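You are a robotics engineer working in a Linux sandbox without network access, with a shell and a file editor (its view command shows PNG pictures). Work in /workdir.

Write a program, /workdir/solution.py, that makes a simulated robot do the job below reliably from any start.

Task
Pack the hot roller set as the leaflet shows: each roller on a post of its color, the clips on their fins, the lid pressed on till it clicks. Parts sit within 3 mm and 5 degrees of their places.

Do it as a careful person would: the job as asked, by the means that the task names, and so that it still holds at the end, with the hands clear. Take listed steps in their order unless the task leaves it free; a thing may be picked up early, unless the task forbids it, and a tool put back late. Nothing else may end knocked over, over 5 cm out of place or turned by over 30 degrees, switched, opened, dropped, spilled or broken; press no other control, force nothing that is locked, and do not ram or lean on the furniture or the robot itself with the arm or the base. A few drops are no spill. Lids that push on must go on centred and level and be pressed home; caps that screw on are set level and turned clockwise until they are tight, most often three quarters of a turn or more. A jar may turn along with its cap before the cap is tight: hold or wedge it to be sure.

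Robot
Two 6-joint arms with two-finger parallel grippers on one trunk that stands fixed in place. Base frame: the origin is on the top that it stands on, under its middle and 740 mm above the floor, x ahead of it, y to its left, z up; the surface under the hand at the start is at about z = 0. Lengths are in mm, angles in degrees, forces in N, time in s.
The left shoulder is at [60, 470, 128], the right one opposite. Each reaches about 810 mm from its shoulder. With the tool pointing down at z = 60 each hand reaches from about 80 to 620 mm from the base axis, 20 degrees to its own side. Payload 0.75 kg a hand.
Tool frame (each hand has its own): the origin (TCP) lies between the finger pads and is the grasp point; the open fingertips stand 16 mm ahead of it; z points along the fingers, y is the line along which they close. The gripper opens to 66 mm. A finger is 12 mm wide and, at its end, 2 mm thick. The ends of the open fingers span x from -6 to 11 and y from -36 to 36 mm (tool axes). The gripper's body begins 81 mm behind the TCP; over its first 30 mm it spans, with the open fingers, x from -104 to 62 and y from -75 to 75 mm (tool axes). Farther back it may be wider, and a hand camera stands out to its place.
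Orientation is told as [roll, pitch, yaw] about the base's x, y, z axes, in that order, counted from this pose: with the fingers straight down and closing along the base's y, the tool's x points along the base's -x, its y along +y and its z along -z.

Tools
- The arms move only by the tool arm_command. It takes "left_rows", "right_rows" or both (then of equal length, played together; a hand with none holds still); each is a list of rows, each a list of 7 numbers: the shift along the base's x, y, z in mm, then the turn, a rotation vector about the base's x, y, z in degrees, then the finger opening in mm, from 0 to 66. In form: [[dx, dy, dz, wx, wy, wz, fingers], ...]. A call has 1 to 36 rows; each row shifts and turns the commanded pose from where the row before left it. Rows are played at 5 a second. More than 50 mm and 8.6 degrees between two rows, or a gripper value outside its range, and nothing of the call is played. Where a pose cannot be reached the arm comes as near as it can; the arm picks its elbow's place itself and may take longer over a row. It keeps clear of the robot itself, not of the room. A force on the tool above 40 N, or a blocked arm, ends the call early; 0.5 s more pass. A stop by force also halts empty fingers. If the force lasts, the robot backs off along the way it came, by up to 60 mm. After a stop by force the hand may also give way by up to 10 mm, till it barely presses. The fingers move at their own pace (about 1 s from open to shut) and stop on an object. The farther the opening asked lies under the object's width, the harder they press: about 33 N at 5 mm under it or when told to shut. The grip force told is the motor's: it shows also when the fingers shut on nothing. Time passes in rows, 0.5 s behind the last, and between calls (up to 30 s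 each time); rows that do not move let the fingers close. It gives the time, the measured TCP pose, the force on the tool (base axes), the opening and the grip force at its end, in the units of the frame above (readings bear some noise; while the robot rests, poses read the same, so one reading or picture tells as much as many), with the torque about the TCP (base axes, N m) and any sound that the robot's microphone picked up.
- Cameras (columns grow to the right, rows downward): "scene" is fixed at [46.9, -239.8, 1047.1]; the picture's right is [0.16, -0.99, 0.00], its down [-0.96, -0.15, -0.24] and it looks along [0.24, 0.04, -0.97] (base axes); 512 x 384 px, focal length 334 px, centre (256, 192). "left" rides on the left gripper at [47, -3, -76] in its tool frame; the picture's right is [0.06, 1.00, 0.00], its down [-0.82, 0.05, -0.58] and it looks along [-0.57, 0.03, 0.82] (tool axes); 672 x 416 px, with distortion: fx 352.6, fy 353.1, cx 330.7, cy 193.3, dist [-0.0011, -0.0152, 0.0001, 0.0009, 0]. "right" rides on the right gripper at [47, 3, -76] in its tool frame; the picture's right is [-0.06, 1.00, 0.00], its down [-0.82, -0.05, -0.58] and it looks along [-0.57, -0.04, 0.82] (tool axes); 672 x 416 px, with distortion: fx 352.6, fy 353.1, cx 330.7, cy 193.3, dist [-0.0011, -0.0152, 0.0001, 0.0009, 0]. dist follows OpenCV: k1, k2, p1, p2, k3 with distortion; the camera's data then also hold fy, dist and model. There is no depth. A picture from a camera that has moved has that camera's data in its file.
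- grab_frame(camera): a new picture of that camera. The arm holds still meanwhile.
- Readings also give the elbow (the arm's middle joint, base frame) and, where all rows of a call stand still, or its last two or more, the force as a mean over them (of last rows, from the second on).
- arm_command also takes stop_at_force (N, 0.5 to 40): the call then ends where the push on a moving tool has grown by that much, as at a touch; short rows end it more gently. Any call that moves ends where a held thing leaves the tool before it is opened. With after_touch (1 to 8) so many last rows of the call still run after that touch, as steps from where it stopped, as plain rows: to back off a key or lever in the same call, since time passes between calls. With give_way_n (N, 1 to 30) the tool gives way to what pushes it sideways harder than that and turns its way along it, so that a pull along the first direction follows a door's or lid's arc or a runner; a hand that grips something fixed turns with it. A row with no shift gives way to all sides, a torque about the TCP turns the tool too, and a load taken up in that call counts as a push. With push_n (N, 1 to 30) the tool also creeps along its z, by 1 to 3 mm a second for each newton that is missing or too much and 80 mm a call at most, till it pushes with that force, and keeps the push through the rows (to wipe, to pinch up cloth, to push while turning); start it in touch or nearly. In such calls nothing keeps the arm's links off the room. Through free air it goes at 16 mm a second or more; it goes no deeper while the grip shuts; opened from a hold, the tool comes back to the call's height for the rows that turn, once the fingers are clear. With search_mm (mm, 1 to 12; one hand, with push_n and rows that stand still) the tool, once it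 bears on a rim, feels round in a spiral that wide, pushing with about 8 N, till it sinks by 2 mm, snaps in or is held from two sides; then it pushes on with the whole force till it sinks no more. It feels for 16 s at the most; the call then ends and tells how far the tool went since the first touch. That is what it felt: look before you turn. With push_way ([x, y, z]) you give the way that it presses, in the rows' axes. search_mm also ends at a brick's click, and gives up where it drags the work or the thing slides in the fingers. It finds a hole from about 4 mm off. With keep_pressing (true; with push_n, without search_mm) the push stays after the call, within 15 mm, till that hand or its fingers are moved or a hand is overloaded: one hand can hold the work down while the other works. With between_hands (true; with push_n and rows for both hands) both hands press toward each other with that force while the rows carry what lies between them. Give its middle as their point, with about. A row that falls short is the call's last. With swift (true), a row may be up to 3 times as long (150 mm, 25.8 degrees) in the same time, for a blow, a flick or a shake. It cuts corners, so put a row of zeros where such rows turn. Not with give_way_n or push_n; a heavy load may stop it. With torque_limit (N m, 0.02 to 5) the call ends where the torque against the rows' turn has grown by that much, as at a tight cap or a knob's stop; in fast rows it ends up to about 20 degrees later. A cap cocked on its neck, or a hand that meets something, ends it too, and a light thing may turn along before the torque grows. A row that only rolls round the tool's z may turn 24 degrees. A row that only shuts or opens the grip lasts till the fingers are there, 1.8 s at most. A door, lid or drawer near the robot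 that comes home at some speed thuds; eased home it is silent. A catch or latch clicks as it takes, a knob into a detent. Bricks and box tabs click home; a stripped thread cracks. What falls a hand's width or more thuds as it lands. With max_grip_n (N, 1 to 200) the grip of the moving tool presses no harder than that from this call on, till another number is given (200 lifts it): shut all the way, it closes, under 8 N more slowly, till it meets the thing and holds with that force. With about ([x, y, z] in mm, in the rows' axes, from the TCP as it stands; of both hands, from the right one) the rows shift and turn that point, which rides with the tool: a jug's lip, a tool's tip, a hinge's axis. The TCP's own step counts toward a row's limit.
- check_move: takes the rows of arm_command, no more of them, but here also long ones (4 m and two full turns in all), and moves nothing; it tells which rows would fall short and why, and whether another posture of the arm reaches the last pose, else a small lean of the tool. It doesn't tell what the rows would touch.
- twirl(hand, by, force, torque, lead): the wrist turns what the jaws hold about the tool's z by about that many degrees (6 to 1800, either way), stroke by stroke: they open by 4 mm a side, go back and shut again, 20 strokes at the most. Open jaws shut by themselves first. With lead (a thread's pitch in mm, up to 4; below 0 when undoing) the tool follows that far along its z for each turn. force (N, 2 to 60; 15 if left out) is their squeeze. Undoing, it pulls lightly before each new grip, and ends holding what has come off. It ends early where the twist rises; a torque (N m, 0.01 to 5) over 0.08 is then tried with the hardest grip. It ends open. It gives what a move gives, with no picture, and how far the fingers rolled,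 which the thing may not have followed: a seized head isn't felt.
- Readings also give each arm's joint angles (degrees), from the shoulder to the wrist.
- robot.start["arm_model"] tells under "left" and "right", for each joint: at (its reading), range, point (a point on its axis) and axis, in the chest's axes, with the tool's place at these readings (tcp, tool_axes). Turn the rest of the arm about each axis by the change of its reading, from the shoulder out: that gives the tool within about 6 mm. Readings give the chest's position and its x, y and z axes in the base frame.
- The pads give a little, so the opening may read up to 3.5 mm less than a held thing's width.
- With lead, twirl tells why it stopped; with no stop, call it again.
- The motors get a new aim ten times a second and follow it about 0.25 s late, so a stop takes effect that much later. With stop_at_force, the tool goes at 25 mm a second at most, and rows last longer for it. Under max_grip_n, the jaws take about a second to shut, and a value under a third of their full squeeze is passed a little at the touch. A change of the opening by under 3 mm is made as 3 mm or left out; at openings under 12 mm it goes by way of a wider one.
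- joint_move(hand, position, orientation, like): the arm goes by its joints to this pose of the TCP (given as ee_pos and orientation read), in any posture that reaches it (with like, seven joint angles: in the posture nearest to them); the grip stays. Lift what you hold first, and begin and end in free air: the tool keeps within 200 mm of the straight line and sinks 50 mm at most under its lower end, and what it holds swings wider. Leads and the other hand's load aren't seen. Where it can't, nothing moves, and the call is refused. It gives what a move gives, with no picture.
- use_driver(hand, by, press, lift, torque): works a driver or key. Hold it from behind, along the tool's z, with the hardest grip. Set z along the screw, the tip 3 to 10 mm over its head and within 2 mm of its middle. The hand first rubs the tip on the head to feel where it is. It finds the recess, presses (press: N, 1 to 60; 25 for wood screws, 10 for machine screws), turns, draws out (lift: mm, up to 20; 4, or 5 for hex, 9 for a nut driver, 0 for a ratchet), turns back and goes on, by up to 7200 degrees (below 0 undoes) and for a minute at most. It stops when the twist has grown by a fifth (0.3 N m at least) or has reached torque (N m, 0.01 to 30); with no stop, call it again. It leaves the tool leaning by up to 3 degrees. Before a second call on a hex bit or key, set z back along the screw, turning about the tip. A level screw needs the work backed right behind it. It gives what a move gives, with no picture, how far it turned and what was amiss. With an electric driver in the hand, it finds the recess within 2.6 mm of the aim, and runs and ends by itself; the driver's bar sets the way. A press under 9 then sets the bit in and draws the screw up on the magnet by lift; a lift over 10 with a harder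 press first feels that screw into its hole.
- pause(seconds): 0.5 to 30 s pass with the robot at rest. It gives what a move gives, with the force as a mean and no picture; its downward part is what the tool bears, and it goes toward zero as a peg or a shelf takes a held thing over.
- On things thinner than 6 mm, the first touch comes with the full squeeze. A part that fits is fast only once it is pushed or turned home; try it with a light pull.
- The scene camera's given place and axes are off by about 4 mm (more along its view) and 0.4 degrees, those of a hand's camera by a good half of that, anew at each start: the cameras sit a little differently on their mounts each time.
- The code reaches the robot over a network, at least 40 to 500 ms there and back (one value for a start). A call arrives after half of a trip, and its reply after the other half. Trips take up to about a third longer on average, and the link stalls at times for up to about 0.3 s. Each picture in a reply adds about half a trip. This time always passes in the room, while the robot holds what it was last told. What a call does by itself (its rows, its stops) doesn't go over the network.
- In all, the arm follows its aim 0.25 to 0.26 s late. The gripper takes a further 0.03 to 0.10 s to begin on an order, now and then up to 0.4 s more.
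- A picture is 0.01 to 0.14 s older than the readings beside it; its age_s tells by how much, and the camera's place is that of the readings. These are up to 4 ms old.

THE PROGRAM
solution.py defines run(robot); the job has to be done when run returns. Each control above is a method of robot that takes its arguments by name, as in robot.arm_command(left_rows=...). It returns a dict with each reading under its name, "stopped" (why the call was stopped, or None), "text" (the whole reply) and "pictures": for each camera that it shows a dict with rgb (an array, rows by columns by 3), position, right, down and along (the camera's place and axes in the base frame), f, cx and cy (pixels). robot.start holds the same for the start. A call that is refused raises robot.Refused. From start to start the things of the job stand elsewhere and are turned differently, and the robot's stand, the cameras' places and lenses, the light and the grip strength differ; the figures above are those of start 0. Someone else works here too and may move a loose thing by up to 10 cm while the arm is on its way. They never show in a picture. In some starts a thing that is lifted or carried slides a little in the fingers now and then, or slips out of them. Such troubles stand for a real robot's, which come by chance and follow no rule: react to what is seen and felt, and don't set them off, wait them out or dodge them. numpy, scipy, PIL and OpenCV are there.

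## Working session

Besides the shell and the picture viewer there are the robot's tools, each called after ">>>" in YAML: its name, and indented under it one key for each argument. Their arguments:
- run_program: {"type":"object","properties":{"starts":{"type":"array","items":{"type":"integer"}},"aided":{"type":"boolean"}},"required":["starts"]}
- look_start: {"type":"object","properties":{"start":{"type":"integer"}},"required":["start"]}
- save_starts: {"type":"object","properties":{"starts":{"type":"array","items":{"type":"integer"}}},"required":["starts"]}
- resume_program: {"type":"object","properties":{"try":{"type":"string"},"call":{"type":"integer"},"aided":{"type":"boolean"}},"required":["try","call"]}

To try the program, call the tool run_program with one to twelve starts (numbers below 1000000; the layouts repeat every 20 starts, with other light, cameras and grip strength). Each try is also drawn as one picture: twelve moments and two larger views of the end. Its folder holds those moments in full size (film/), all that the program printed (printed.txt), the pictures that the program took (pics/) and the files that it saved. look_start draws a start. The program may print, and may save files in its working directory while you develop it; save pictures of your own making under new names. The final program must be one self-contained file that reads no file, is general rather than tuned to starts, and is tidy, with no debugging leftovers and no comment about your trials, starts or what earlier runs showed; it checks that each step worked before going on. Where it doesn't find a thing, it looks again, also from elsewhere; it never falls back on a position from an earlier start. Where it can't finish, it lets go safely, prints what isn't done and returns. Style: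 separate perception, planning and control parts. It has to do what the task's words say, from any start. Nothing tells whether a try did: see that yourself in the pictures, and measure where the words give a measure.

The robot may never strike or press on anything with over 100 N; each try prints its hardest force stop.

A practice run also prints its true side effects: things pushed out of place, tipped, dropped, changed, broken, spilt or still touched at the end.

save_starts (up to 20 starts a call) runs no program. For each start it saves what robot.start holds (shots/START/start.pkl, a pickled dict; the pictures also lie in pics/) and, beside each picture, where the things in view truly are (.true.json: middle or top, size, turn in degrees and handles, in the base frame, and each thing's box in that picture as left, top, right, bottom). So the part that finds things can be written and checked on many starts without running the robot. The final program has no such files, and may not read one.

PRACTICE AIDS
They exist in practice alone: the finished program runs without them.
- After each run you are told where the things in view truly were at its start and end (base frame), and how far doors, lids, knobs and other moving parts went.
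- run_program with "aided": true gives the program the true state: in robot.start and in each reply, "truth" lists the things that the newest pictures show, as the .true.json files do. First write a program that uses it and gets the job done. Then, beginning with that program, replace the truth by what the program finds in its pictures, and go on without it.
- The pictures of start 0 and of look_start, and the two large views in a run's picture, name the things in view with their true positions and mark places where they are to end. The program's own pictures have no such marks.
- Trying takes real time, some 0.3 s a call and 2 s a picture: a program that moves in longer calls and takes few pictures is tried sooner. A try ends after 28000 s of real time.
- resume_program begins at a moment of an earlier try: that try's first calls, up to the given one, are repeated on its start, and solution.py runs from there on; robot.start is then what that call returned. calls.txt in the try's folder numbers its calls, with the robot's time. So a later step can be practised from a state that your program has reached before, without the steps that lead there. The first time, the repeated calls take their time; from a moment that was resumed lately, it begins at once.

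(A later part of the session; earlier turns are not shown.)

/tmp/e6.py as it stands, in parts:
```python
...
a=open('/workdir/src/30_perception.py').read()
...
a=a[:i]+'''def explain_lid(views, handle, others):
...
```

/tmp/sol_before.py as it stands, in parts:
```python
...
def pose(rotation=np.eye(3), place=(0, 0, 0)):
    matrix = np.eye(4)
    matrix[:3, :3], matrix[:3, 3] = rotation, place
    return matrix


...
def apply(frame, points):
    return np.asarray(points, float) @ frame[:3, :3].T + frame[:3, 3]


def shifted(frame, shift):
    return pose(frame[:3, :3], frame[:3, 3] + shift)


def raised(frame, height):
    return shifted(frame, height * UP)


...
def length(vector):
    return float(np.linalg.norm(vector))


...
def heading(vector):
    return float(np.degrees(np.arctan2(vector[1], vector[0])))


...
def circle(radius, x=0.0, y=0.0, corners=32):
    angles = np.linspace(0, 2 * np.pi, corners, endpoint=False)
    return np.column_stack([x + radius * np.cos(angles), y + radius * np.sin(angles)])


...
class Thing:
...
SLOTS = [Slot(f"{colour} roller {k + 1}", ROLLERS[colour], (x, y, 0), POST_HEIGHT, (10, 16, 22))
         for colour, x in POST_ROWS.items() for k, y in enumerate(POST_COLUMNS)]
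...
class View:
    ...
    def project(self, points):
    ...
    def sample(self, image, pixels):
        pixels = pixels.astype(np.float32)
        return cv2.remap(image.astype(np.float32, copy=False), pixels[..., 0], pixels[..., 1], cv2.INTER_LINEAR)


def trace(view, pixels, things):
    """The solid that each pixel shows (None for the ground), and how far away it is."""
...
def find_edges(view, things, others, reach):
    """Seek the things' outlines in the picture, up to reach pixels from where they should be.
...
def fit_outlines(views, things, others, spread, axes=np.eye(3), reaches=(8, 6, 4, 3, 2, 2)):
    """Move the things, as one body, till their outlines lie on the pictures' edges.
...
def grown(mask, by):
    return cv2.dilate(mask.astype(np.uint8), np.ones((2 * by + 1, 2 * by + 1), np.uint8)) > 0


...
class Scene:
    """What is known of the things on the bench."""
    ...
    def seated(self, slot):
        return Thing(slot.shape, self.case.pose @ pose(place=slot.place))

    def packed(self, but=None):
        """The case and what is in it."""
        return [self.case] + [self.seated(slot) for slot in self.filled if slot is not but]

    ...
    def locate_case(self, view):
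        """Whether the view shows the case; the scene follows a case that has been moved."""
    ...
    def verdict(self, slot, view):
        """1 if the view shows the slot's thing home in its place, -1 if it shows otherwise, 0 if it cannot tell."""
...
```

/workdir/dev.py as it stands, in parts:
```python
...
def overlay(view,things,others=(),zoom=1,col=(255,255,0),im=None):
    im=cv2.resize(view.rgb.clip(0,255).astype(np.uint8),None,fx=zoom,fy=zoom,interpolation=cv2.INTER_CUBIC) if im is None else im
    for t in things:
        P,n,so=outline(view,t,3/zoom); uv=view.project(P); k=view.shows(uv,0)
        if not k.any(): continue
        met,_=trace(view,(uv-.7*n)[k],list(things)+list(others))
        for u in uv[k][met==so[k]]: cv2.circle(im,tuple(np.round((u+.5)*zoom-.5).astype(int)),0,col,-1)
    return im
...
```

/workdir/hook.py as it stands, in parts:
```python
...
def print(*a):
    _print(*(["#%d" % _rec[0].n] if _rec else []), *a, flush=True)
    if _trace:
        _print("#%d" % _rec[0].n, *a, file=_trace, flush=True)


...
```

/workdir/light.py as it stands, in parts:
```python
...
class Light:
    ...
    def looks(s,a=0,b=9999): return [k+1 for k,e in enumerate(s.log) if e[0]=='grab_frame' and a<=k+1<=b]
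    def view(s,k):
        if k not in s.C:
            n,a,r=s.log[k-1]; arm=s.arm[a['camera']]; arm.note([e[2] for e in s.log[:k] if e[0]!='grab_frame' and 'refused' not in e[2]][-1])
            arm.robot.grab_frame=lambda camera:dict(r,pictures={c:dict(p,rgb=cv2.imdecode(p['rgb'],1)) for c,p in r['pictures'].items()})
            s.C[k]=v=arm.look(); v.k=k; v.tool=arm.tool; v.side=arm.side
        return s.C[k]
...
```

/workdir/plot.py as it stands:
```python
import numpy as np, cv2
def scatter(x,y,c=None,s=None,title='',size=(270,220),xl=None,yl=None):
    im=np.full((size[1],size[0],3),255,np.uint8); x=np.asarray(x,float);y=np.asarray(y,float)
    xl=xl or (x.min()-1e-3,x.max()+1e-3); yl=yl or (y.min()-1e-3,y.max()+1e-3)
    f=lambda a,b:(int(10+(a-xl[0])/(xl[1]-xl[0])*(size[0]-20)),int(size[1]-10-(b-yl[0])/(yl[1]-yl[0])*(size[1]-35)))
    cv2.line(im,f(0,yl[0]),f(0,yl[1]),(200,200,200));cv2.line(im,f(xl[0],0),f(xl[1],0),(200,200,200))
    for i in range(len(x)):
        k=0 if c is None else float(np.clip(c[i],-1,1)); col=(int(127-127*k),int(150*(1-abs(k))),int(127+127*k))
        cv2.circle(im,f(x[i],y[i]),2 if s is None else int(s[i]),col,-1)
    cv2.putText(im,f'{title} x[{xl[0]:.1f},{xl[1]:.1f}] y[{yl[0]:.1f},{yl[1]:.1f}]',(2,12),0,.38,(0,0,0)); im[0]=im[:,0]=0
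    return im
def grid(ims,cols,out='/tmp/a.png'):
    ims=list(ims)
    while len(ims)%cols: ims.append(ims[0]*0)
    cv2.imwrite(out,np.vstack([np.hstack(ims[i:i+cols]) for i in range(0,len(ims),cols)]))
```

```bash
cd /workdir && grep -n "check\|#" runs/036_start312/trace.txt | cut -c1-200; sed -n 140,220p dev.py; cat light.py | head -40; ls runs/*/meta.pkl | wc -l; ls runs/*/meta.pkl | sed 's/runs.//;s/_.*//' | uniq -c | tr '\n' ' '
```

```text
10:62-64 check([teal roller 1] right) 
18:85-87 check([teal roller 2] right) 
26:109-111 check([teal roller 3] right) 
34:133-135 check([purple roller 1] right) 
42:156-158 check([purple roller 2] right) 
50:179-181 check([purple roller 3] right) 
58:202-206 check([pink roller 1] right) 
66:227-229 check([pink roller 2] right) 
74:250-252 check([pink roller 3] right) 
82:273-275 check([clip 1] right) 
90:296-298 check([clip 2] right) 
98:319-321 check([clip 3] right) 
101:321-329 check([12] right 0) !the teal roller does not sit right
102:#329 On a last look, the teal roller does not sit right
109:351-353 check([teal roller 1] left) 
117:375-381 check([teal roller 2] right) 
120:381-389 check([12] right 0) !the teal roller does not sit right
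121:#389 On a last look, the teal roller does not sit right
128:411-413 check([teal roller 1] left) 
136:436-444 check([teal roller 2] right) 
139:444-452 check([12] right 0) !the teal roller does not sit right
140:#452 On a last look, the teal roller does not sit right
141:#454 Not in place: teal roller 1, teal roller 2, lid
142:#454 t 759.6 cpu 117
"""Light(run): the calibrated pictures and the calls of a try, without replaying it all"""
exec(open('/workdir/dev.py').read())
import os
class End(BaseException): pass
class Light:
    def __init__(s,run):
        s.run=run; s.start,s.log=load_log(run); s.C={}
        class R: start=s.start; Refused=End
        s.job=Job(R()); s.arm={a.side:a for a in s.job.arms}; f=f'/tmp/l_{run}.pkl'; m=f'/workdir/runs/{run}/meta.pkl'; s.meta=[]
        if os.path.exists(m):
            fh=open(m,'rb')
            while True:
                try: s.meta.append(pickle.load(fh))
                except Exception: break
            d=s.meta[-1]; cal,s.case=d['cal'],[x for x in s.meta if x['calibrated']][0]['case'] if d['calibrated'] else d['case']
        else:
            if not os.path.exists(f): s.calibrate(f)
            cal,s.case=pickle.load(open(f,'rb'))
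        for h,(v,b) in cal.items(): s.arm[h].calibration.values=v; s.arm[h].balance=b
    def calibrate(s,f):
        G={}; exec(compile(open(f'/workdir/runs/{s.run}/solution.py').read(),'sol','exec'),G); k=[0]
        class Fake:
            start=s.start; Refused=End
            def __getattr__(_,name):
                def call(**a):
                    n,args,r=s.log[k[0]]; k[0]+=1; assert n==name
                    return dict(r,pictures={c:dict(p,rgb=cv2.imdecode(p['rgb'],1)) for c,p in r['pictures'].items()})
                return call
        j=G['Job'](Fake())
        try: j.find_case(); j.calibrate()
        except Exception as e: print(e)
        pickle.dump(({a.side:(a.calibration.values,a.balance) for a in j.arms},j.scene.case.pose),open(f,'wb'))
    def looks(s,a=0,b=9999): return [k+1 for k,e in enumerate(s.log) if e[0]=='grab_frame' and a<=k+1<=b]
    def view(s,k):
        if k not in s.C:
            n,a,r=s.log[k-1]; arm=s.arm[a['camera']]; arm.note([e[2] for e in s.log[:k] if e[0]!='grab_frame' and 'refused' not in e[2]][-1])
            arm.robot.grab_frame=lambda camera:dict(r,pictures={c:dict(p,rgb=cv2.imdecode(p['rgb'],1)) for c,p in r['pictures'].items()})
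            s.C[k]=v=arm.look(); v.k=k; v.tool=arm.tool; v.side=arm.side
        return s.C[k]
    def scene(s,filled=0,k=None):
61
     12 019      12 020      12 021      12 022       1 023       1 024       1 025       1 027       1 028       1 029       1 030       1 031       1 032       4 036 
```

```bash
cd /workdir && sed -n 40,70p light.py; cat > /tmp/v1.py <<'E'
exec(open('/workdir/light.py').read())
L=Light('036_start312')
print(L.case[:3,3], {h:a.balance for h,a in L.arm.items()})
ims=[]
for k in (323,325,327,329,377,379,381):
    m=[x for x in L.meta if x['k']==k][0]
    sc=Scene(L.job.shoulders,m['case'].copy()); sc.filled=list(SLOTS); v=L.view(k)
    c0=sc.case.pose[:3,3].copy(); ok=sc.locate_case(v); print(k,ok,c0,sc.case.pose[:3,3],round(heading(sc.case.pose[:3,0]),1))
    out=[]
    for slot in SLOTS:
        seat=sc.seated(slot)
        home,high=(fit_outlines([v],[Thing(slot.shape,raised(seat.pose,h))],sc.packed(but=slot),(0.5,0.5,1,.7,.7,1.5),reaches=(5,4,3,2,2)) for h in (0,4.5))
        sh,ri=(apply(f.motion,seat.middle)-seat.middle for f in (home,high))
        print('  ',slot.name,sc.verdict(slot,v),home.expected,round(home.share,2),sh,'|',round(high.share,2),ri)
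    ims.append(overlay(v,sc.packed(),zoom=2)[:600,250:1100])
cv2.imwrite('/tmp/o.png',np.vstack([np.hstack(ims[:2]),np.hstack(ims[2:4])])[:,:,::-1])
E
python3 /tmp/v1.py
```

```text
    def scene(s,filled=0,k=None):
        sc=s.job.scene=Scene(s.job.shoulders,s.case.copy()); sc.filled=SLOTS[:filled] if isinstance(filled,int) else [SLOTS[i] for i in filled]
        if k:
            d=[x for x in s.meta if x['k']<=k][-1]; sc.case.pose=d['case'].copy(); sc.loose=[Thing(shape_named(n),p.copy(),l) for n,p,l in d['loose']]; sc.filled=[x for x in SLOTS+[LID_SLOT] if x.name in d['filled']]
        return sc
    def calls(s,a,b):
        for k in range(a,b+1):
            n,args,r=s.log[k-1]
            if n=='grab_frame': print(k,'look',args['camera']); continue
            h='left' if 'left_rows' in args or args.get('hand')=='left' else 'right'; arm=s.arm[h]
            if 'refused' in r: print(k,r); continue
            arm.note(r); print(k,h[0],len(args.get(h+'_rows',[])),'tcp',arm.tool[:3,3].round(),'lean',round(float(leans(arm.tool))),'q',arm.kinematics.joints(arm.read).round().astype(int),'w',r[h+'_width'],(r['stopped'] or '')[:50],[f'{x}: {r[x]}'[:150] for x in r if 'reach' in x])
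    def show(s,ks,things=(),scale=.5,cols=4):
        ims=[]
        for k in ks:
            im=np.ascontiguousarray(overlay(s.view(k),list(things))[::-1,::-1,::-1]); im=cv2.resize(im,None,fx=scale,fy=scale,interpolation=cv2.INTER_AREA); cv2.putText(im,str(k),(5,18),0,.55,(0,255,0),2); ims.append(im)
        if cols: grid(ims,cols)
        return ims
def told(sc): return [(t.shape.name,t.middle.round().astype(int).tolist(),round(t.tilt),round(heading(t.pose[:3,2]))) + (('L',) if t.studied else ()) for t in sc.loose],{s.name:np.round(h).astype(int).tolist() for s,h in sc.hints.items() if h}
[363.65 -78.46  51.49] {'left': array([0.99, 0.97, 1.04]), 'right': array([0.97, 0.98, 1.05])}
323 True [363.75 -78.52  52.42] [363.18 -78.    51.68] -0.6
   teal roller 1 0 87 0.63 [-0.01  0.01  0.55] | 0.57 [-0.18 -0.53 -3.04]
   teal roller 2 -1 96 0.44 [0.49 0.08 0.39] | 0.46 [ 0.46 -0.76 -2.31]
   teal roller 3 0 148 0.55 [-0.05  0.38 -0.36] | 0.56 [-0.18 -0.64 -2.69]
   purple roller 1 1 67 0.72 [0.02 0.04 0.69] | 0.57 [-0.12 -0.5  -2.87]
   purple roller 2 1 65 0.69 [0.02 0.04 0.01] | 0.66 [-0.12 -0.63 -3.32]
   purple roller 3 1 116 0.77 [-0.21  0.4  -0.56] | 0.76 [-0.23 -0.41 -3.31]
   pink roller 1 -1 67 0.43 [-0.21  0.01 -0.24] | 0.43 [-0.15 -0.08 -0.47]
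   pink roller 2 0 70 0.61 [-0.01  0.12  0.31] | 0.6 [-0.06 -0.56 -2.94]
   pink roller 3 1 102 0.69 [0.03 0.3  0.18] | 0.7 [ 0.12 -0.49 -2.93]
   clip 1 1 44 0.91 [-0.59 -0.13 -0.47] | 0.96 [-0.86 -0.91 -2.79]
   clip 2 1 58 0.98 [0.4  0.14 0.28] | 0.81 [ 0.04 -0.62 -1.42]
   clip 3 -1 30 0.83 [-0.55 -1.32 -2.66] | 0.62 [-0.37 -1.14 -2.61]
325 True [363.18 -78.    51.68] [362.89 -78.32  51.99] -0.9
   teal roller 1 -1 69 0.46 [-0.07 -0.09 -0.86] | 0.45 [-0.5  -0.28 -3.95]
   teal roller 2 -1 85 0.39 [-0.35  0.55 -0.3 ] | 0.47 [-0.81  0.19 -3.8 ]
   teal roller 3 0 125 0.54 [-0.    0.82  0.18] | 0.53 [-0.59  0.47 -3.35]
   purple roller 1 1 96 0.7 [-0.18  0.28  0.5 ] | 0.68 [-0.52 -0.18 -3.27]
   purple roller 2 0 97 0.53 [-0.17  0.27 -0.26] | 0.5 [-0.57 -0.21 -3.07]
   purple roller 3 1 137 0.69 [ 0.26  0.3  -0.21] | 0.6 [-0.43 -0.24 -2.98]
   pink roller 1 1 33 0.94 [ 0.47 -0.04  0.65] | 0.94 [ 0.15 -0.8  -2.5 ]
   pink roller 2 1 114 0.8 [0.25 0.34 0.02] | 0.71 [-0.18 -0.5  -2.61]
   pink roller 3 1 100 0.76 [ 0.17  0.31 -0.55] | 0.81 [-0.35 -0.2  -3.33]
   clip 1 1 63 0.89 [ 0.03 -0.23  0.01] | 0.88 [-0.55 -0.46 -2.74]
   clip 2 1 36 0.89 [0.15 0.8  0.54] | 0.84 [-0.14  0.48 -0.78]
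   clip 3 0 16 1.0 [-0.04 -0.31 -0.4 ] | 0.88 [-0.87 -0.65 -2.84]
327 True [362.89 -78.32  51.99] [363.04 -78.39  51.35] -0.8
   teal roller 1 -1 92 0.42 [-0.16  0.52 -0.54] | 0.38 [-0.62  0.36 -3.41]
   teal roller 2 0 107 0.55 [0.04 0.9  0.13] | 0.43 [-0.54  0.75 -2.81]
   teal roller 3 -1 91 0.46 [-0.05  0.34 -0.53] | 0.45 [-0.64  0.15 -3.47]
   purple roller 1 0 70 0.63 [ 0.22 -0.03  0.21] | 0.65 [-0.33 -0.51 -2.41]
   purple roller 2 1 111 0.7 [ 0.15  0.4  -0.12] | 0.53 [-0.55  0.24 -2.89]
   purple roller 3 1 80 0.81 [-0.01 -0.03 -0.45] | 0.72 [-0.75 -0.01 -3.46]
   pink roller 1 1 108 0.88 [0.17 0.33 0.52] | 0.88 [-0.32 -0.21 -2.57]
   pink roller 2 1 120 0.74 [ 0.54  0.28 -0.62] | 0.73 [-0.32 -0.15 -2.59]
   pink roller 3 1 113 0.83 [ 0.38  0.   -0.59] | 0.82 [-0.42 -0.03 -3.15]
   clip 1 1 47 0.98 [-0.2  -0.4  -0.32] | 0.98 [-0.75 -0.06 -2.71]
   clip 2 1 34 0.94 [0.3  0.78 0.54] | 0.94 [-0.38  0.95 -2.8 ]
   clip 3 1 54 1.0 [-0.51 -0.37 -0.31] | 0.98 [-1.14  0.03 -3.22]
329 True [363.04 -78.39  51.35] [362.86 -78.09  51.68] -0.7
   teal roller 1 1 74 0.72 [ 0.09 -0.03 -0.04] | 0.59 [-0.15 -0.44 -3.56]
   teal roller 2 0 74 0.64 [-0.17  0.22  0.09] | 0.59 [-0.53 -0.11 -3.15]
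   teal roller 3 1 139 0.68 [-0.03  0.26  0.41] | 0.65 [-0.56 -0.09 -3.32]
   purple roller 1 1 97 0.72 [0.11 0.03 0.37] | 0.71 [-0.12 -0.43 -3.48]
   purple roller 2 1 92 0.72 [0.27 0.18 0.04] | 0.64 [ 0.18 -0.66 -3.27]
   purple roller 3 0 124 0.61 [ 0.35  0.47 -0.76] | 0.57 [-0.08 -0.36 -3.69]
   pink roller 1 0 17 0.82 [-0.02  0.25  0.92] | 0.87 [-0.49 -0.21 -1.5 ]
   pink roller 2 1 77 0.86 [0.14 0.22 0.58] | 0.83 [ 0.   -0.43 -3.  ]
   pink roller 3 1 121 0.85 [ 0.12  0.48 -0.3 ] | 0.79 [-0.16 -0.43 -2.97]
   clip 1 1 51 1.0 [-0.14 -0.38 -0.54] | 0.98 [-0.79 -0.86 -3.54]
   clip 2 1 73 0.95 [0.18 0.11 0.57] | 0.95 [-0.47 -0.12 -2.9 ]
   clip 3 0 5 1.0 [-0.35 -0.11 -0.78] | 0.11 [-0.02 -0.81 -1.43]
377 True [361.95 -80.04  52.39] [362.32 -78.95  52.4 ] -0.8
   teal roller 1 1 101 0.65 [-0.16  0.17  0.96] | 0.63 [-0.25 -0.41 -2.81]
   teal roller 2 0 111 0.59 [ 0.07  0.07 -0.45] | 0.53 [-0.12 -0.72 -3.4 ]
   teal roller 3 0 149 0.64 [ 0.13  0.55 -0.81] | 0.54 [-0.41 -0.53 -2.16]
   purple roller 1 0 90 0.52 [-0.06 -0.01  0.35] | 0.58 [-0.18 -0.7  -3.21]
   purple roller 2 1 94 0.76 [-0.29  0.06 -0.28] | 0.7 [-0.19 -0.65 -3.71]
   purple roller 3 1 104 0.78 [-0.25  0.07 -0.93] | 0.6 [ 0.06 -0.96 -2.13]
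   pink roller 1 0 3 1.0 [-0.02  0.02  0.1 ] | 0.0 [0. 0. 0.]
   pink roller 2 1 67 0.9 [-0.17  0.27 -0.02] | 0.79 [ 0.16 -0.51 -2.87]
   pink roller 3 0 94 0.64 [-0.3  -0.15  1.03] | 0.64 [ 0.13 -0.77 -2.36]
   clip 1 0 0 0.0 [0. 0. 0.] | 0.0 [0. 0. 0.]
   clip 2 0 0 0.0 [0. 0. 0.] | 0.0 [0. 0. 0.]
   clip 3 0 0 0.0 [0. 0. 0.] | 0.0 [0. 0. 0.]
379 True [362.32 -78.95  52.4 ] [362.51 -78.05  51.51] -0.7
   teal roller 1 0 101 0.51 [-0.1   0.19 -0.21] | 0.51 [-0.47 -0.21 -2.99]
   teal roller 2 0 129 0.53 [ 0.08 -0.1   0.19] | 0.56 [-0.46 -0.5  -2.73]
   teal roller 3 1 157 0.67 [0.17 0.12 0.2 ] | 0.67 [-0.6  -0.2  -2.83]
   purple roller 1 0 79 0.63 [ 0.36 -0.14  0.32] | 0.63 [ 0.03 -0.78 -2.97]
   purple roller 2 0 137 0.58 [ 0.27  0.56 -0.73] | 0.49 [-0.17 -0.41 -2.57]
   purple roller 3 1 99 0.73 [ 0.16 -0.16 -1.05] | 0.63 [-0.84 -1.11 -1.47]
   pink roller 1 0 106 0.62 [0.02 0.14 0.3 ] | 0.45 [ 0.03  0.15 -0.44]
   pink roller 2 0 41 0.63 [-0.39  0.09 -0.5 ] | 0.51 [ 0.1  -0.63 -2.69]
   pink roller 3 0 0 0.0 [0. 0. 0.] | 0.0 [0. 0. 0.]
   clip 1 0 0 0.0 [0. 0. 0.] | 0.0 [0. 0. 0.]
   clip 2 1 69 0.99 [0.54 0.1  0.56] | 0.97 [-0.29  0.06 -2.74]
   clip 3 0 0 0.0 [0. 0. 0.] | 0.0 [0. 0. 0.]
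381 True [362.51 -78.05  51.51] [362.4  -78.67  51.93] -0.6
   teal roller 1 0 136 0.59 [0.01 0.32 0.26] | 0.57 [-0.65 -0.13 -2.65]
   teal roller 2 1 142 0.65 [-0.07  0.17  0.5 ] | 0.69 [-0.77 -0.18 -2.49]
   teal roller 3 1 133 0.72 [ 0.09  0.19 -0.63] | 0.74 [-0.62  0.19 -3.86]
   purple roller 1 1 129 0.75 [ 0.34 -0.01  0.19] | 0.74 [-0.19 -0.67 -2.68]
   purple roller 2 1 124 0.67 [ 0.26  0.18 -0.6 ] | 0.56 [-0.54 -0.46 -1.55]
   purple roller 3 1 88 0.83 [-0.06 -0.29 -0.17] | 0.91 [-0.88 -0.28 -2.31]
   pink roller 1 1 52 0.67 [0.06 0.18 0.89] | 0.63 [-0.3  -0.58 -2.23]
   pink roller 2 0 0 0.0 [0. 0. 0.] | 0.0 [0. 0. 0.]
   pink roller 3 0 0 0.0 [0. 0. 0.] | 0.0 [0. 0. 0.]
   clip 1 1 28 0.96 [-0.35 -0.37 -0.37] | 0.82 [-1.13  0.01 -3.05]
   clip 2 1 80 0.91 [0.44 0.54 0.22] | 0.91 [-0.25  0.79 -3.15]
   clip 3 0 0 0.0 [0. 0. 0.] | 0.0 [0. 0. 0.]
```

View /tmp/o.png

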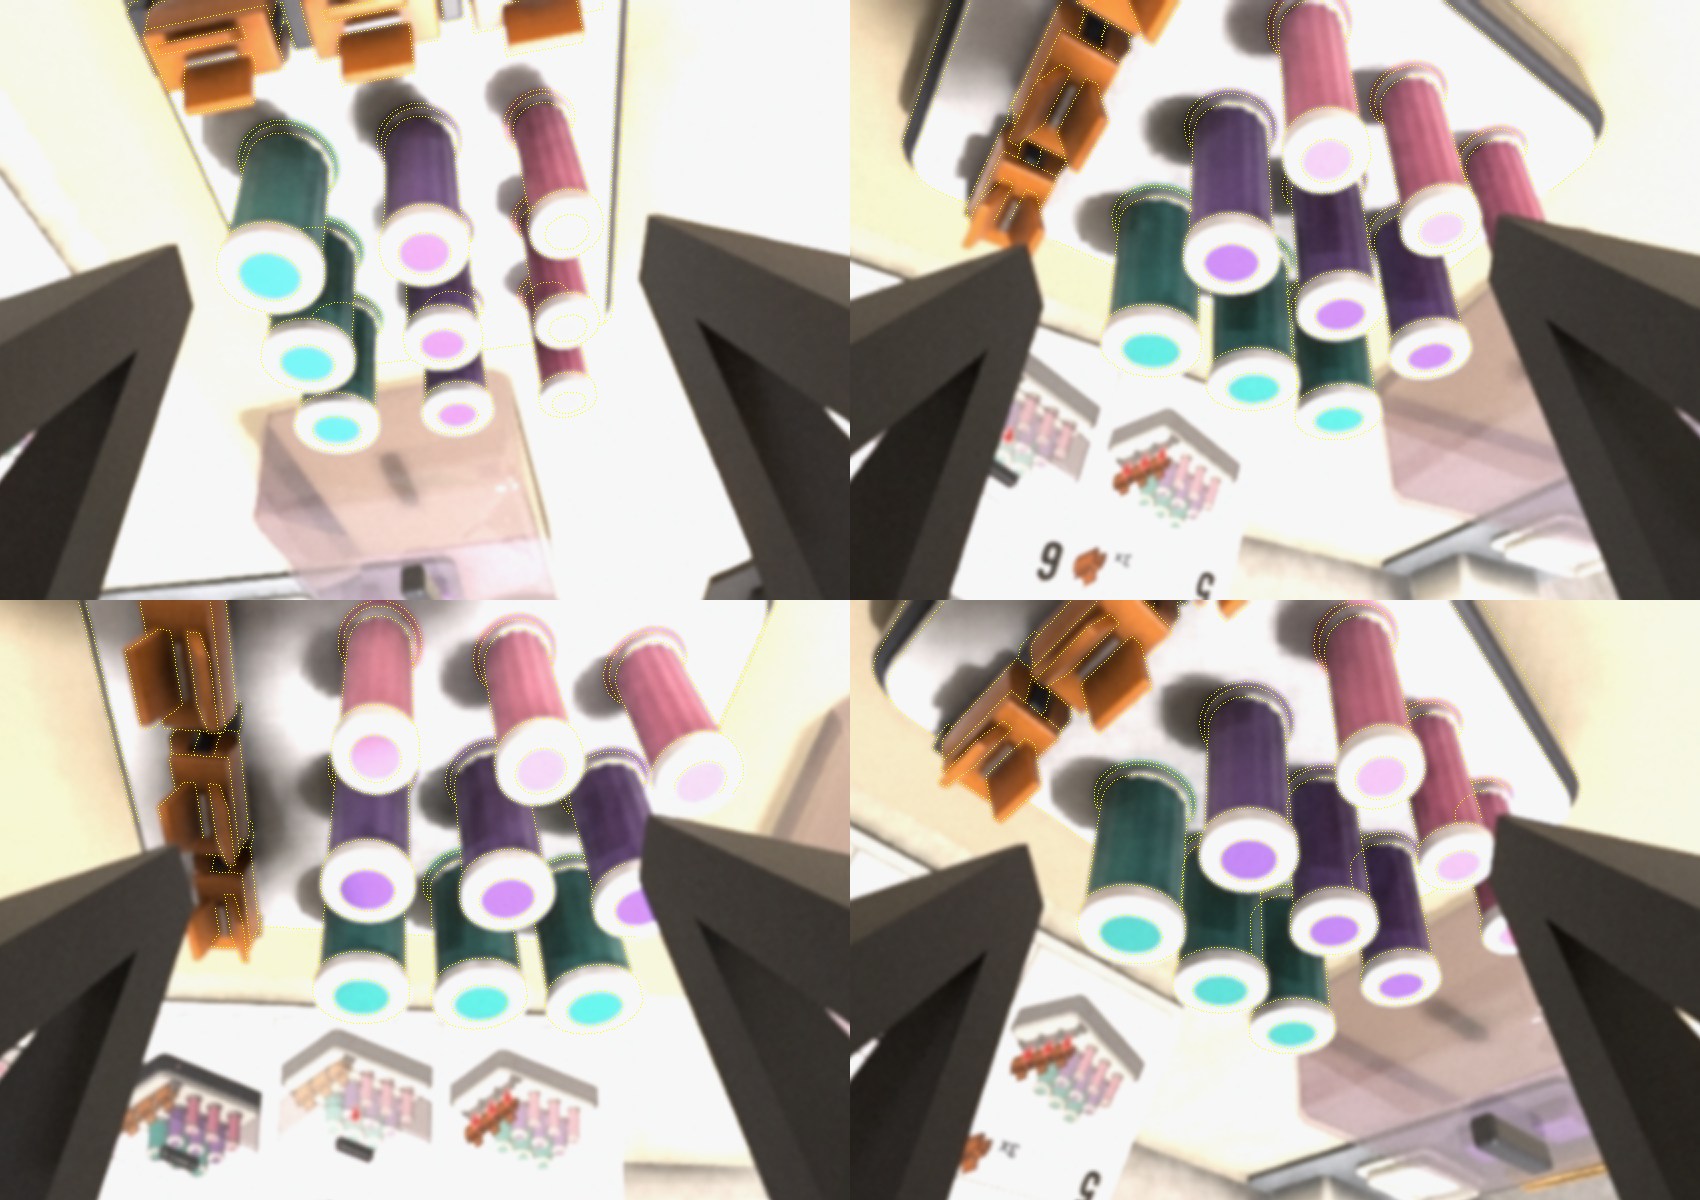

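```bash
cd /workdir && cat > /tmp/v2.py <<'E'
exec(open('/workdir/light.py').read())
L=Light('036_start312')
ims=[]
for k in (323,325,327,379):
    m=[x for x in L.meta if x['k']==k][0]
    sc=Scene(L.job.shoulders,m['case'].copy()); sc.filled=list(SLOTS); v=L.view(k); sc.locate_case(v)
    Z=4; im=cv2.resize(v.rgb.clip(0,255).astype(np.uint8),None,fx=Z,fy=Z,interpolation=cv2.INTER_CUBIC)
    for slot in SLOTS[:9]:
        seat=sc.seated(slot); f=fit_outlines([v],[seat],sc.packed(but=slot),(0.5,0.5,1,.7,.7,1.5),reaches=(5,4,3,2,2))
        t=Thing(seat.shape,f.motion@seat.pose); P,n,off=find_edges(v,[t],sc.packed(but=slot),2)
        for u,o in zip(v.project(P),off): cv2.circle(im,tuple(np.round((u+.5)*Z-.5).astype(int)),2,(255,0,0) if np.isnan(o) else (0,160,0) if abs(o)<1.2 else (0,0,255),-1)
    c=(v.project(sc.seated(SLOTS[4]).middle)*Z).astype(int); x0=max(c[0]-450,0); y0=max(c[1]-430,0)
    ims.append(im[y0:y0+760,x0:x0+850])
    raw=cv2.imdecode(L.log[k-1][2]['pictures']['right']['rgb'],1); print(k,(raw.min(2)>250).mean(),(raw.min(2)>240).mean(),(raw.max(2)>250).mean(),np.percentile(raw.reshape(-1,3),[90,99,100],axis=0).tolist())
cv2.imwrite('/tmp/o.png',np.vstack([np.hstack(ims[:2]),np.hstack(ims[2:4])])[:,:,::-1])
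E
python3 /tmp/v2.py
```

```text
323 0.25755494505494503 0.32114955357142855 0.4983223157051282 [[255.0, 255.0, 255.0], [255.0, 255.0, 255.0], [255.0, 255.0, 255.0]]
325 0.13828911973443223 0.19134186126373626 0.4448582016941392 [[255.0, 255.0, 254.0], [255.0, 255.0, 255.0], [255.0, 255.0, 255.0]]
327 0.1562428456959707 0.19652157738095238 0.4153753147893773 [[255.0, 255.0, 254.0], [255.0, 255.0, 255.0], [255.0, 255.0, 255.0]]
379 0.16258871336996336 0.2200985863095238 0.446854252518315 [[255.0, 255.0, 254.0], [255.0, 255.0, 255.0], [255.0, 255.0, 255.0]]
```

View /tmp/o.png

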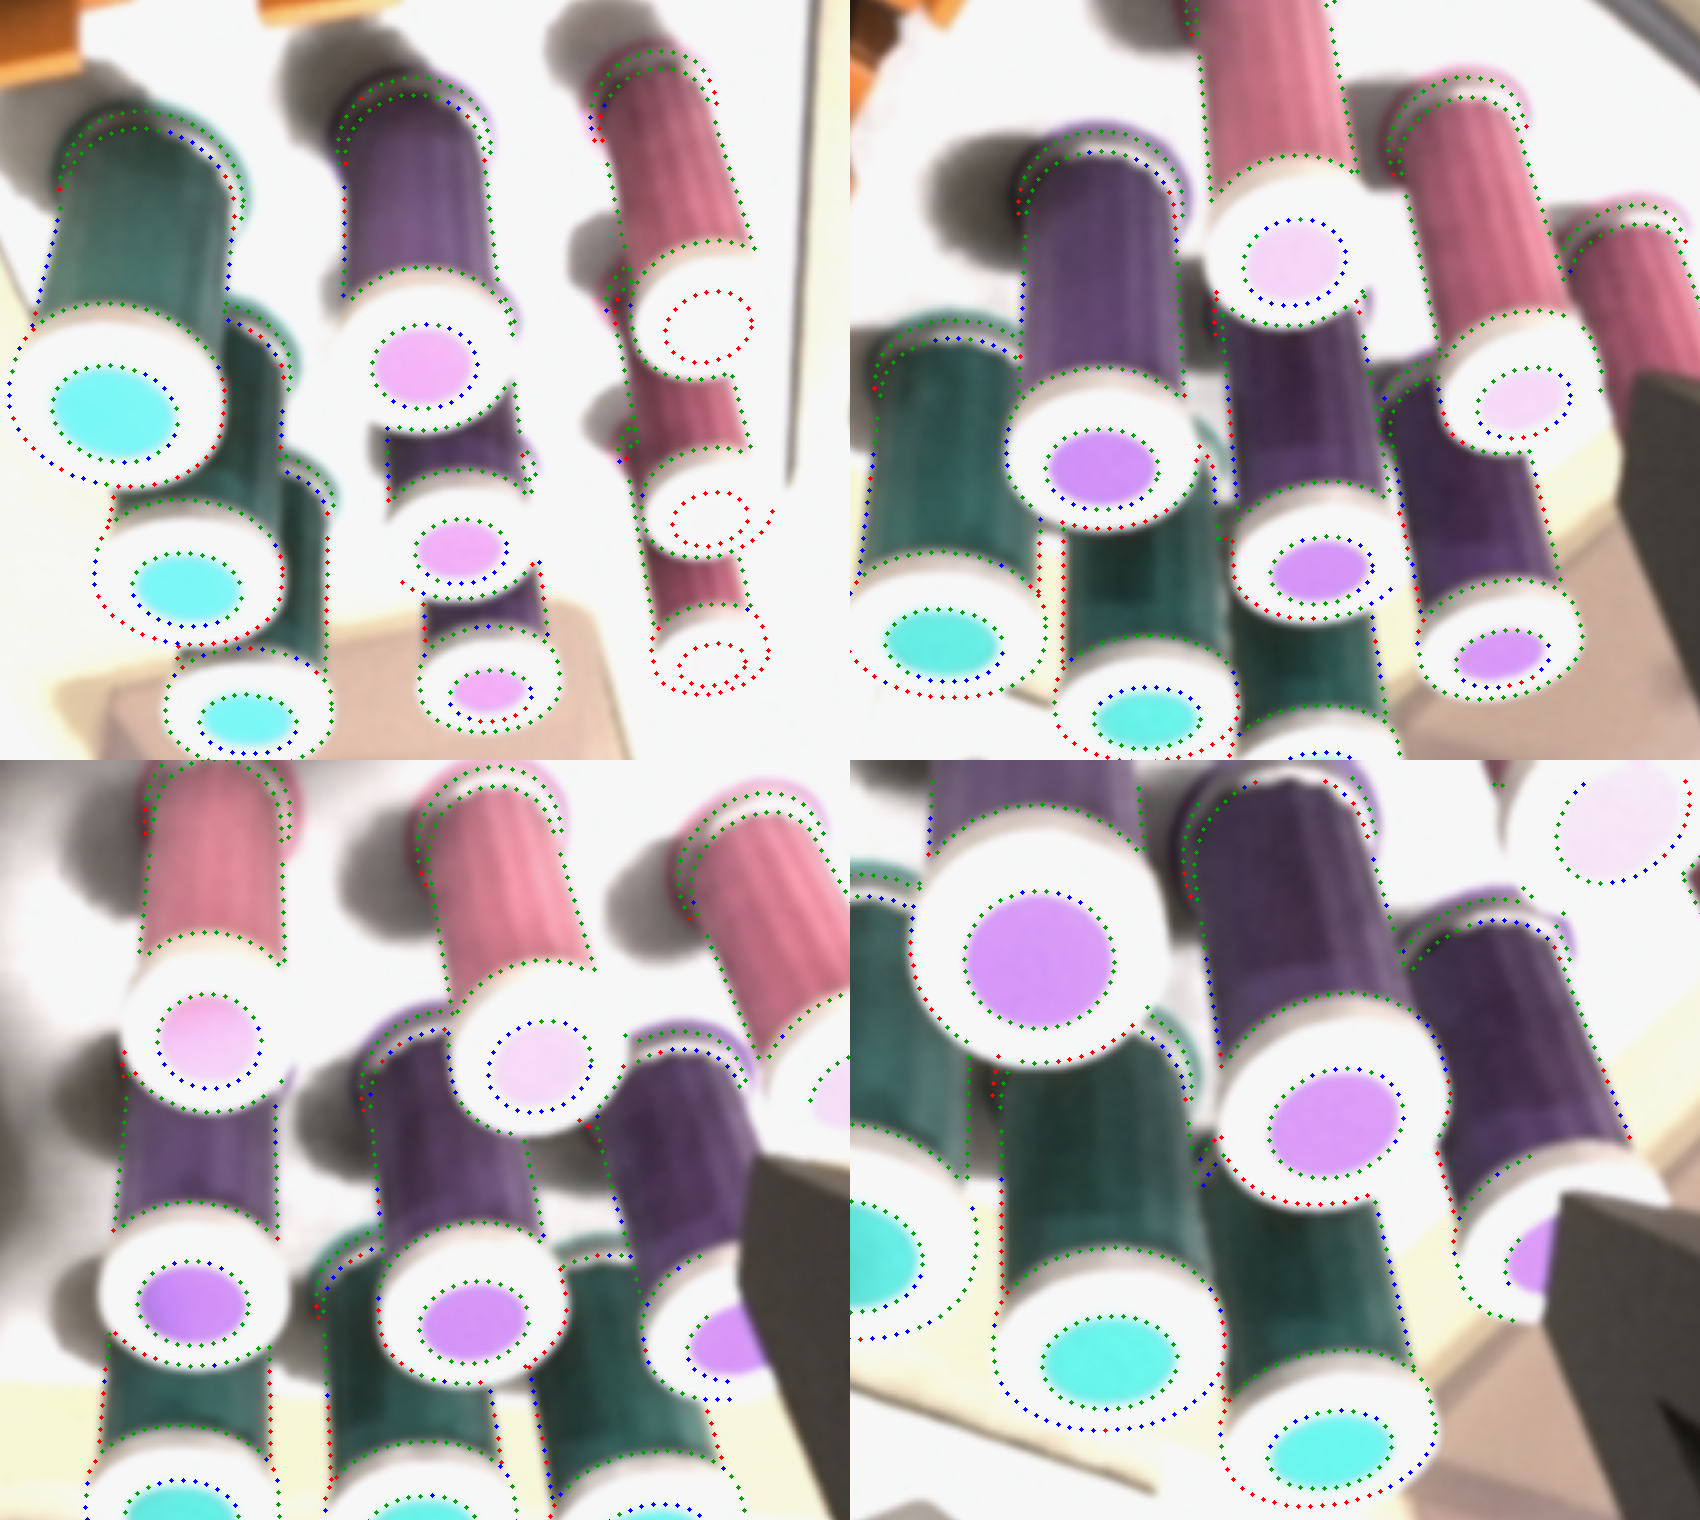

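```bash
cd /workdir && nproc && cat > /tmp/v3.py <<'E'
import os; os.environ['OMP_NUM_THREADS']='1'; os.environ['OPENBLAS_NUM_THREADS']='1'
exec(open('/workdir/light.py').read())
import re,multiprocessing as mp
cv2.setNumThreads(1)
def dazzle(v,seat,others):
    P=find_edges(v,[seat],others,2)[0]
    return float(v.sample(grown(v.glare,2),v.project(P)[None]).mean()) if len(P) else 0.
def measure(sc,slot,v,dz=0,dx=0):
    seat=sc.seated(slot); seat=Thing(seat.shape,shifted(seat.pose,[dx,0,dz])); others=sc.packed(but=slot)
    home,high=(fit_outlines([v],[Thing(slot.shape,raised(seat.pose,h))],others,(0.5,0.5,1,.7,.7,1.5),reaches=(5,4,3,2,2)) for h in (0,4.5))
    sh,ri=(apply(f.motion,seat.middle)-seat.middle for f in (home,high))
    return [home.expected,home.share,length(sh*[1,1,1.5]),ri[2],high.share,dazzle(v,seat,others)]
def work(run):
    rows=[]
    try:
        L=Light(run)
        for line in open(f'/workdir/runs/{run}/trace.txt'):
            m=re.match(r'(\d+)-(\d+) check\(\[(.*?)\] (\w+)( 0)?\) ?(.*)',line)
            if not m: continue
            a,b=int(m[1]),int(m[2]); last=m[3]=='12'; failed=m[6].startswith('!')
            for k in L.looks(a+1,b):
                d=[x for x in L.meta if x['k']==k][0]; sc=Scene(L.job.shoulders,d['case'].copy()); sc.filled=[x for x in SLOTS if x.name in d['filled']]
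                v=L.view(k); L.C.clear()
                if not sc.locate_case(v): rows.append((run,k,'nocase',m[3],last,failed,[0]*6)); continue
                for slot in SLOTS if last else [s for s in SLOTS if s.name==m[3]]:
                    rows.append((run,k,'home',slot.name,last,failed,measure(sc,slot,v)))
                    if not last or k==a+2:
                        rows.append((run,k,'up4',slot.name,last,failed,measure(sc,slot,v,-4)))
                        rows.append((run,k,'up9',slot.name,last,failed,measure(sc,slot,v,-9)))
                rest=[s for s in SLOTS if s not in sc.filled]
                if rest: rows.append((run,k,'absent',rest[0].name,last,failed,measure(sc,rest[0],v)))
    except Exception as e: print(run,repr(e))
    return rows
runs=[os.path.basename(os.path.dirname(f)) for f in sorted(glob.glob('/workdir/runs/*/meta.pkl')) if os.path.basename(os.path.dirname(f))[:3] in('020','021','022','036')]
with mp.Pool(os.cpu_count()) as p: R=sum(p.map(work,runs,1),[])
pickle.dump(R,open('/tmp/verd.pkl','wb')); print(len(R))
E
time python3 /tmp/v3.py
```

```text
2
3718
real	2m53.666s
user	5m33.909s
sys	0m2.417s
```

```bash
cd /workdir && cat > /tmp/v4.py <<'E'
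import pickle,numpy as np
R=pickle.load(open('/tmp/verd.pkl','rb'))
print('nocase',[(r[0],r[1]) for r in R if r[2]=='nocase'])
print('failed checks',sorted({(r[0],r[3]) for r in R if r[5] and not r[4] and r[2]=='home'}))
def verdict(r,g,gc=None):
    e,s,sh,ri,hs,dz=r[6]; clip='clip' in r[3]; f=1-g*dz
    if e<22: return 0
    if sh>2.5 or s<.5*f or (ri>-2 and hs>s+.05): return -1
    return int(s>(.8 if clip else .65)*(f if gc is None or not clip else 1-gc*dz))
for kind in('roller','clip'):
    print(kind)
    for lo,hi in((0,.1),(.1,.3),(.3,.5),(.5,.7),(.7,1.1)):
        for what in('home','up4','up9','absent'):
            rows=[r for r in R if r[2]==what and kind in r[3] and lo<=r[6][5]<hi and r[6][0]>=22 and not(r[5] and not r[4])]
            if rows: print(f'  dazzle {lo}-{hi} {what:6s} n={len(rows):4d} share',np.percentile([r[6][1] for r in rows],[1,10,50,90,99]).round(2),*[f'g={g}:'+str([sum(verdict(r,g)==x for r in rows) for x in(-1,0,1)]) for g in(0,.25,.4)])
E
python3 /tmp/v4.py
```

```text
nocase []
failed checks [('020_start182', 'clip 1'), ('021_start224', 'clip 3'), ('022_start244', 'clip 3'), ('022_start258', 'clip 3')]
roller
  dazzle 0-0.1 home   n=  97 share [0.65 0.73 0.86 0.95 0.97] g=0:[0, 2, 95] g=0.25:[0, 1, 96] g=0.4:[0, 1, 96]
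  dazzle 0-0.1 up4    n=  78 share [0.65 0.73 0.88 0.96 0.98] g=0:[78, 0, 0] g=0.25:[78, 0, 0] g=0.4:[78, 0, 0]
  dazzle 0-0.1 up9    n=  89 share [0.24 0.3  0.39 0.49 0.61] g=0:[89, 0, 0] g=0.25:[89, 0, 0] g=0.4:[89, 0, 0]
  dazzle 0-0.1 absent n= 141 share [0.03 0.12 0.2  0.28 0.35] g=0:[141, 0, 0] g=0.25:[141, 0, 0] g=0.4:[141, 0, 0]
  dazzle 0.1-0.3 home   n=  91 share [0.68 0.75 0.89 0.96 1.  ] g=0:[0, 1, 90] g=0.25:[0, 0, 91] g=0.4:[0, 0, 91]
  dazzle 0.1-0.3 up4    n=  55 share [0.66 0.79 0.86 0.96 0.99] g=0:[55, 0, 0] g=0.25:[55, 0, 0] g=0.4:[55, 0, 0]
  dazzle 0.1-0.3 up9    n= 142 share [0.26 0.31 0.39 0.5  0.57] g=0:[142, 0, 0] g=0.25:[142, 0, 0] g=0.4:[142, 0, 0]
  dazzle 0.1-0.3 absent n=  89 share [0.02 0.08 0.18 0.26 0.33] g=0:[89, 0, 0] g=0.25:[89, 0, 0] g=0.4:[89, 0, 0]
  dazzle 0.3-0.5 home   n= 345 share [0.65 0.71 0.85 0.96 0.98] g=0:[0, 4, 341] g=0.25:[0, 0, 345] g=0.4:[0, 0, 345]
  dazzle 0.3-0.5 up4    n= 290 share [0.65 0.73 0.83 0.94 0.99] g=0:[290, 0, 0] g=0.25:[290, 0, 0] g=0.4:[290, 0, 0]
  dazzle 0.3-0.5 up9    n= 360 share [0.21 0.27 0.36 0.47 0.6 ] g=0:[360, 0, 0] g=0.25:[360, 0, 0] g=0.4:[360, 0, 0]
  dazzle 0.3-0.5 absent n=  53 share [0.09 0.16 0.23 0.33 0.33] g=0:[53, 0, 0] g=0.25:[53, 0, 0] g=0.4:[53, 0, 0]
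  dazzle 0.5-0.7 home   n= 319 share [0.56 0.67 0.82 0.96 1.  ] g=0:[0, 21, 298] g=0.25:[0, 2, 317] g=0.4:[0, 0, 319]
  dazzle 0.5-0.7 up4    n= 238 share [0.64 0.69 0.88 0.97 1.  ] g=0:[238, 0, 0] g=0.25:[238, 0, 0] g=0.4:[238, 0, 0]
  dazzle 0.5-0.7 up9    n= 103 share [0.18 0.27 0.36 0.45 0.49] g=0:[103, 0, 0] g=0.25:[103, 0, 0] g=0.4:[103, 0, 0]
  dazzle 0.5-0.7 absent n=  25 share [0.13 0.18 0.21 0.33 0.72] g=0:[23, 0, 2] g=0.25:[23, 0, 2] g=0.4:[23, 0, 2]
  dazzle 0.7-1.1 home   n=  98 share [0.39 0.45 0.7  0.91 0.96] g=0:[15, 24, 59] g=0.25:[2, 15, 81] g=0.4:[0, 8, 90]
  dazzle 0.7-1.1 up4    n=  78 share [0.39 0.48 0.78 0.96 0.98] g=0:[78, 0, 0] g=0.25:[78, 0, 0] g=0.4:[78, 0, 0]
  dazzle 0.7-1.1 up9    n=  45 share [0.16 0.2  0.29 0.38 0.46] g=0:[45, 0, 0] g=0.25:[45, 0, 0] g=0.4:[45, 0, 0]
  dazzle 0.7-1.1 absent n=   6 share [0.   0.02 0.19 0.27 0.31] g=0:[6, 0, 0] g=0.25:[6, 0, 0] g=0.4:[6, 0, 0]
clip
  dazzle 0-0.1 home   n= 181 share [0.82 0.88 0.96 1.   1.  ] g=0:[0, 2, 179] g=0.25:[0, 2, 179] g=0.4:[0, 2, 179]
  dazzle 0-0.1 up4    n= 163 share [0.82 0.87 0.95 1.   1.  ] g=0:[160, 0, 3] g=0.25:[160, 0, 3] g=0.4:[160, 0, 3]
  dazzle 0-0.1 up9    n= 189 share [0.06 0.16 0.4  0.51 1.  ] g=0:[189, 0, 0] g=0.25:[189, 0, 0] g=0.4:[189, 0, 0]
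  dazzle 0-0.1 absent n=  85 share [0.07 0.12 0.27 0.48 0.59] g=0:[85, 0, 0] g=0.25:[85, 0, 0] g=0.4:[85, 0, 0]
  dazzle 0.1-0.3 home   n=  34 share [0.91 0.92 0.98 1.   1.  ] g=0:[0, 0, 34] g=0.25:[0, 0, 34] g=0.4:[0, 0, 34]
  dazzle 0.1-0.3 up4    n=  26 share [0.86 0.89 0.96 1.   1.  ] g=0:[26, 0, 0] g=0.25:[26, 0, 0] g=0.4:[26, 0, 0]
  dazzle 0.1-0.3 up9    n=  26 share [0.16 0.25 0.39 0.96 1.  ] g=0:[26, 0, 0] g=0.25:[26, 0, 0] g=0.4:[26, 0, 0]
  dazzle 0.1-0.3 absent n=  15 share [0.14 0.21 0.41 0.47 0.59] g=0:[15, 0, 0] g=0.25:[15, 0, 0] g=0.4:[15, 0, 0]
  dazzle 0.3-0.5 home   n=  31 share [0.85 0.88 0.95 1.   1.  ] g=0:[0, 0, 31] g=0.25:[0, 0, 31] g=0.4:[0, 0, 31]
  dazzle 0.3-0.5 up4    n=  15 share [0.89 0.92 1.   1.   1.  ] g=0:[15, 0, 0] g=0.25:[15, 0, 0] g=0.4:[15, 0, 0]
  dazzle 0.3-0.5 up9    n=  14 share [0.18 0.3  0.41 0.95 0.98] g=0:[14, 0, 0] g=0.25:[14, 0, 0] g=0.4:[14, 0, 0]
  dazzle 0.3-0.5 absent n=   3 share [0.06 0.08 0.19 0.21 0.21] g=0:[3, 0, 0] g=0.25:[3, 0, 0] g=0.4:[3, 0, 0]
  dazzle 0.5-0.7 home   n=  20 share [0.87 0.89 0.97 1.   1.  ] g=0:[0, 0, 20] g=0.25:[0, 0, 20] g=0.4:[0, 0, 20]
  dazzle 0.5-0.7 up4    n=  10 share [0.81 0.87 0.96 1.   1.  ] g=0:[10, 0, 0] g=0.25:[10, 0, 0] g=0.4:[10, 0, 0]
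  dazzle 0.5-0.7 up9    n=   4 share [0.11 0.13 0.39 0.62 0.62] g=0:[4, 0, 0] g=0.25:[4, 0, 0] g=0.4:[4, 0, 0]
  dazzle 0.5-0.7 absent n=  13 share [0.12 0.17 0.42 0.47 0.48] g=0:[13, 0, 0] g=0.25:[12, 1, 0] g=0.4:[12, 1, 0]
  dazzle 0.7-1.1 home   n=  23 share [0.84 0.9  1.   1.   1.  ] g=0:[2, 0, 21] g=0.25:[2, 0, 21] g=0.4:[2, 0, 21]
  dazzle 0.7-1.1 up4    n=  24 share [0.82 0.84 0.98 1.   1.  ] g=0:[22, 0, 2] g=0.25:[22, 0, 2] g=0.4:[22, 0, 2]
  dazzle 0.7-1.1 up9    n=   5 share [0.59 0.61 0.65 0.84 0.86] g=0:[5, 0, 0] g=0.25:[5, 0, 0] g=0.4:[5, 0, 0]
  dazzle 0.7-1.1 absent n=   2 share [0.46 0.47 0.48 0.49 0.49] g=0:[2, 0, 0] g=0.25:[2, 0, 0] g=0.4:[2, 0, 0]
```

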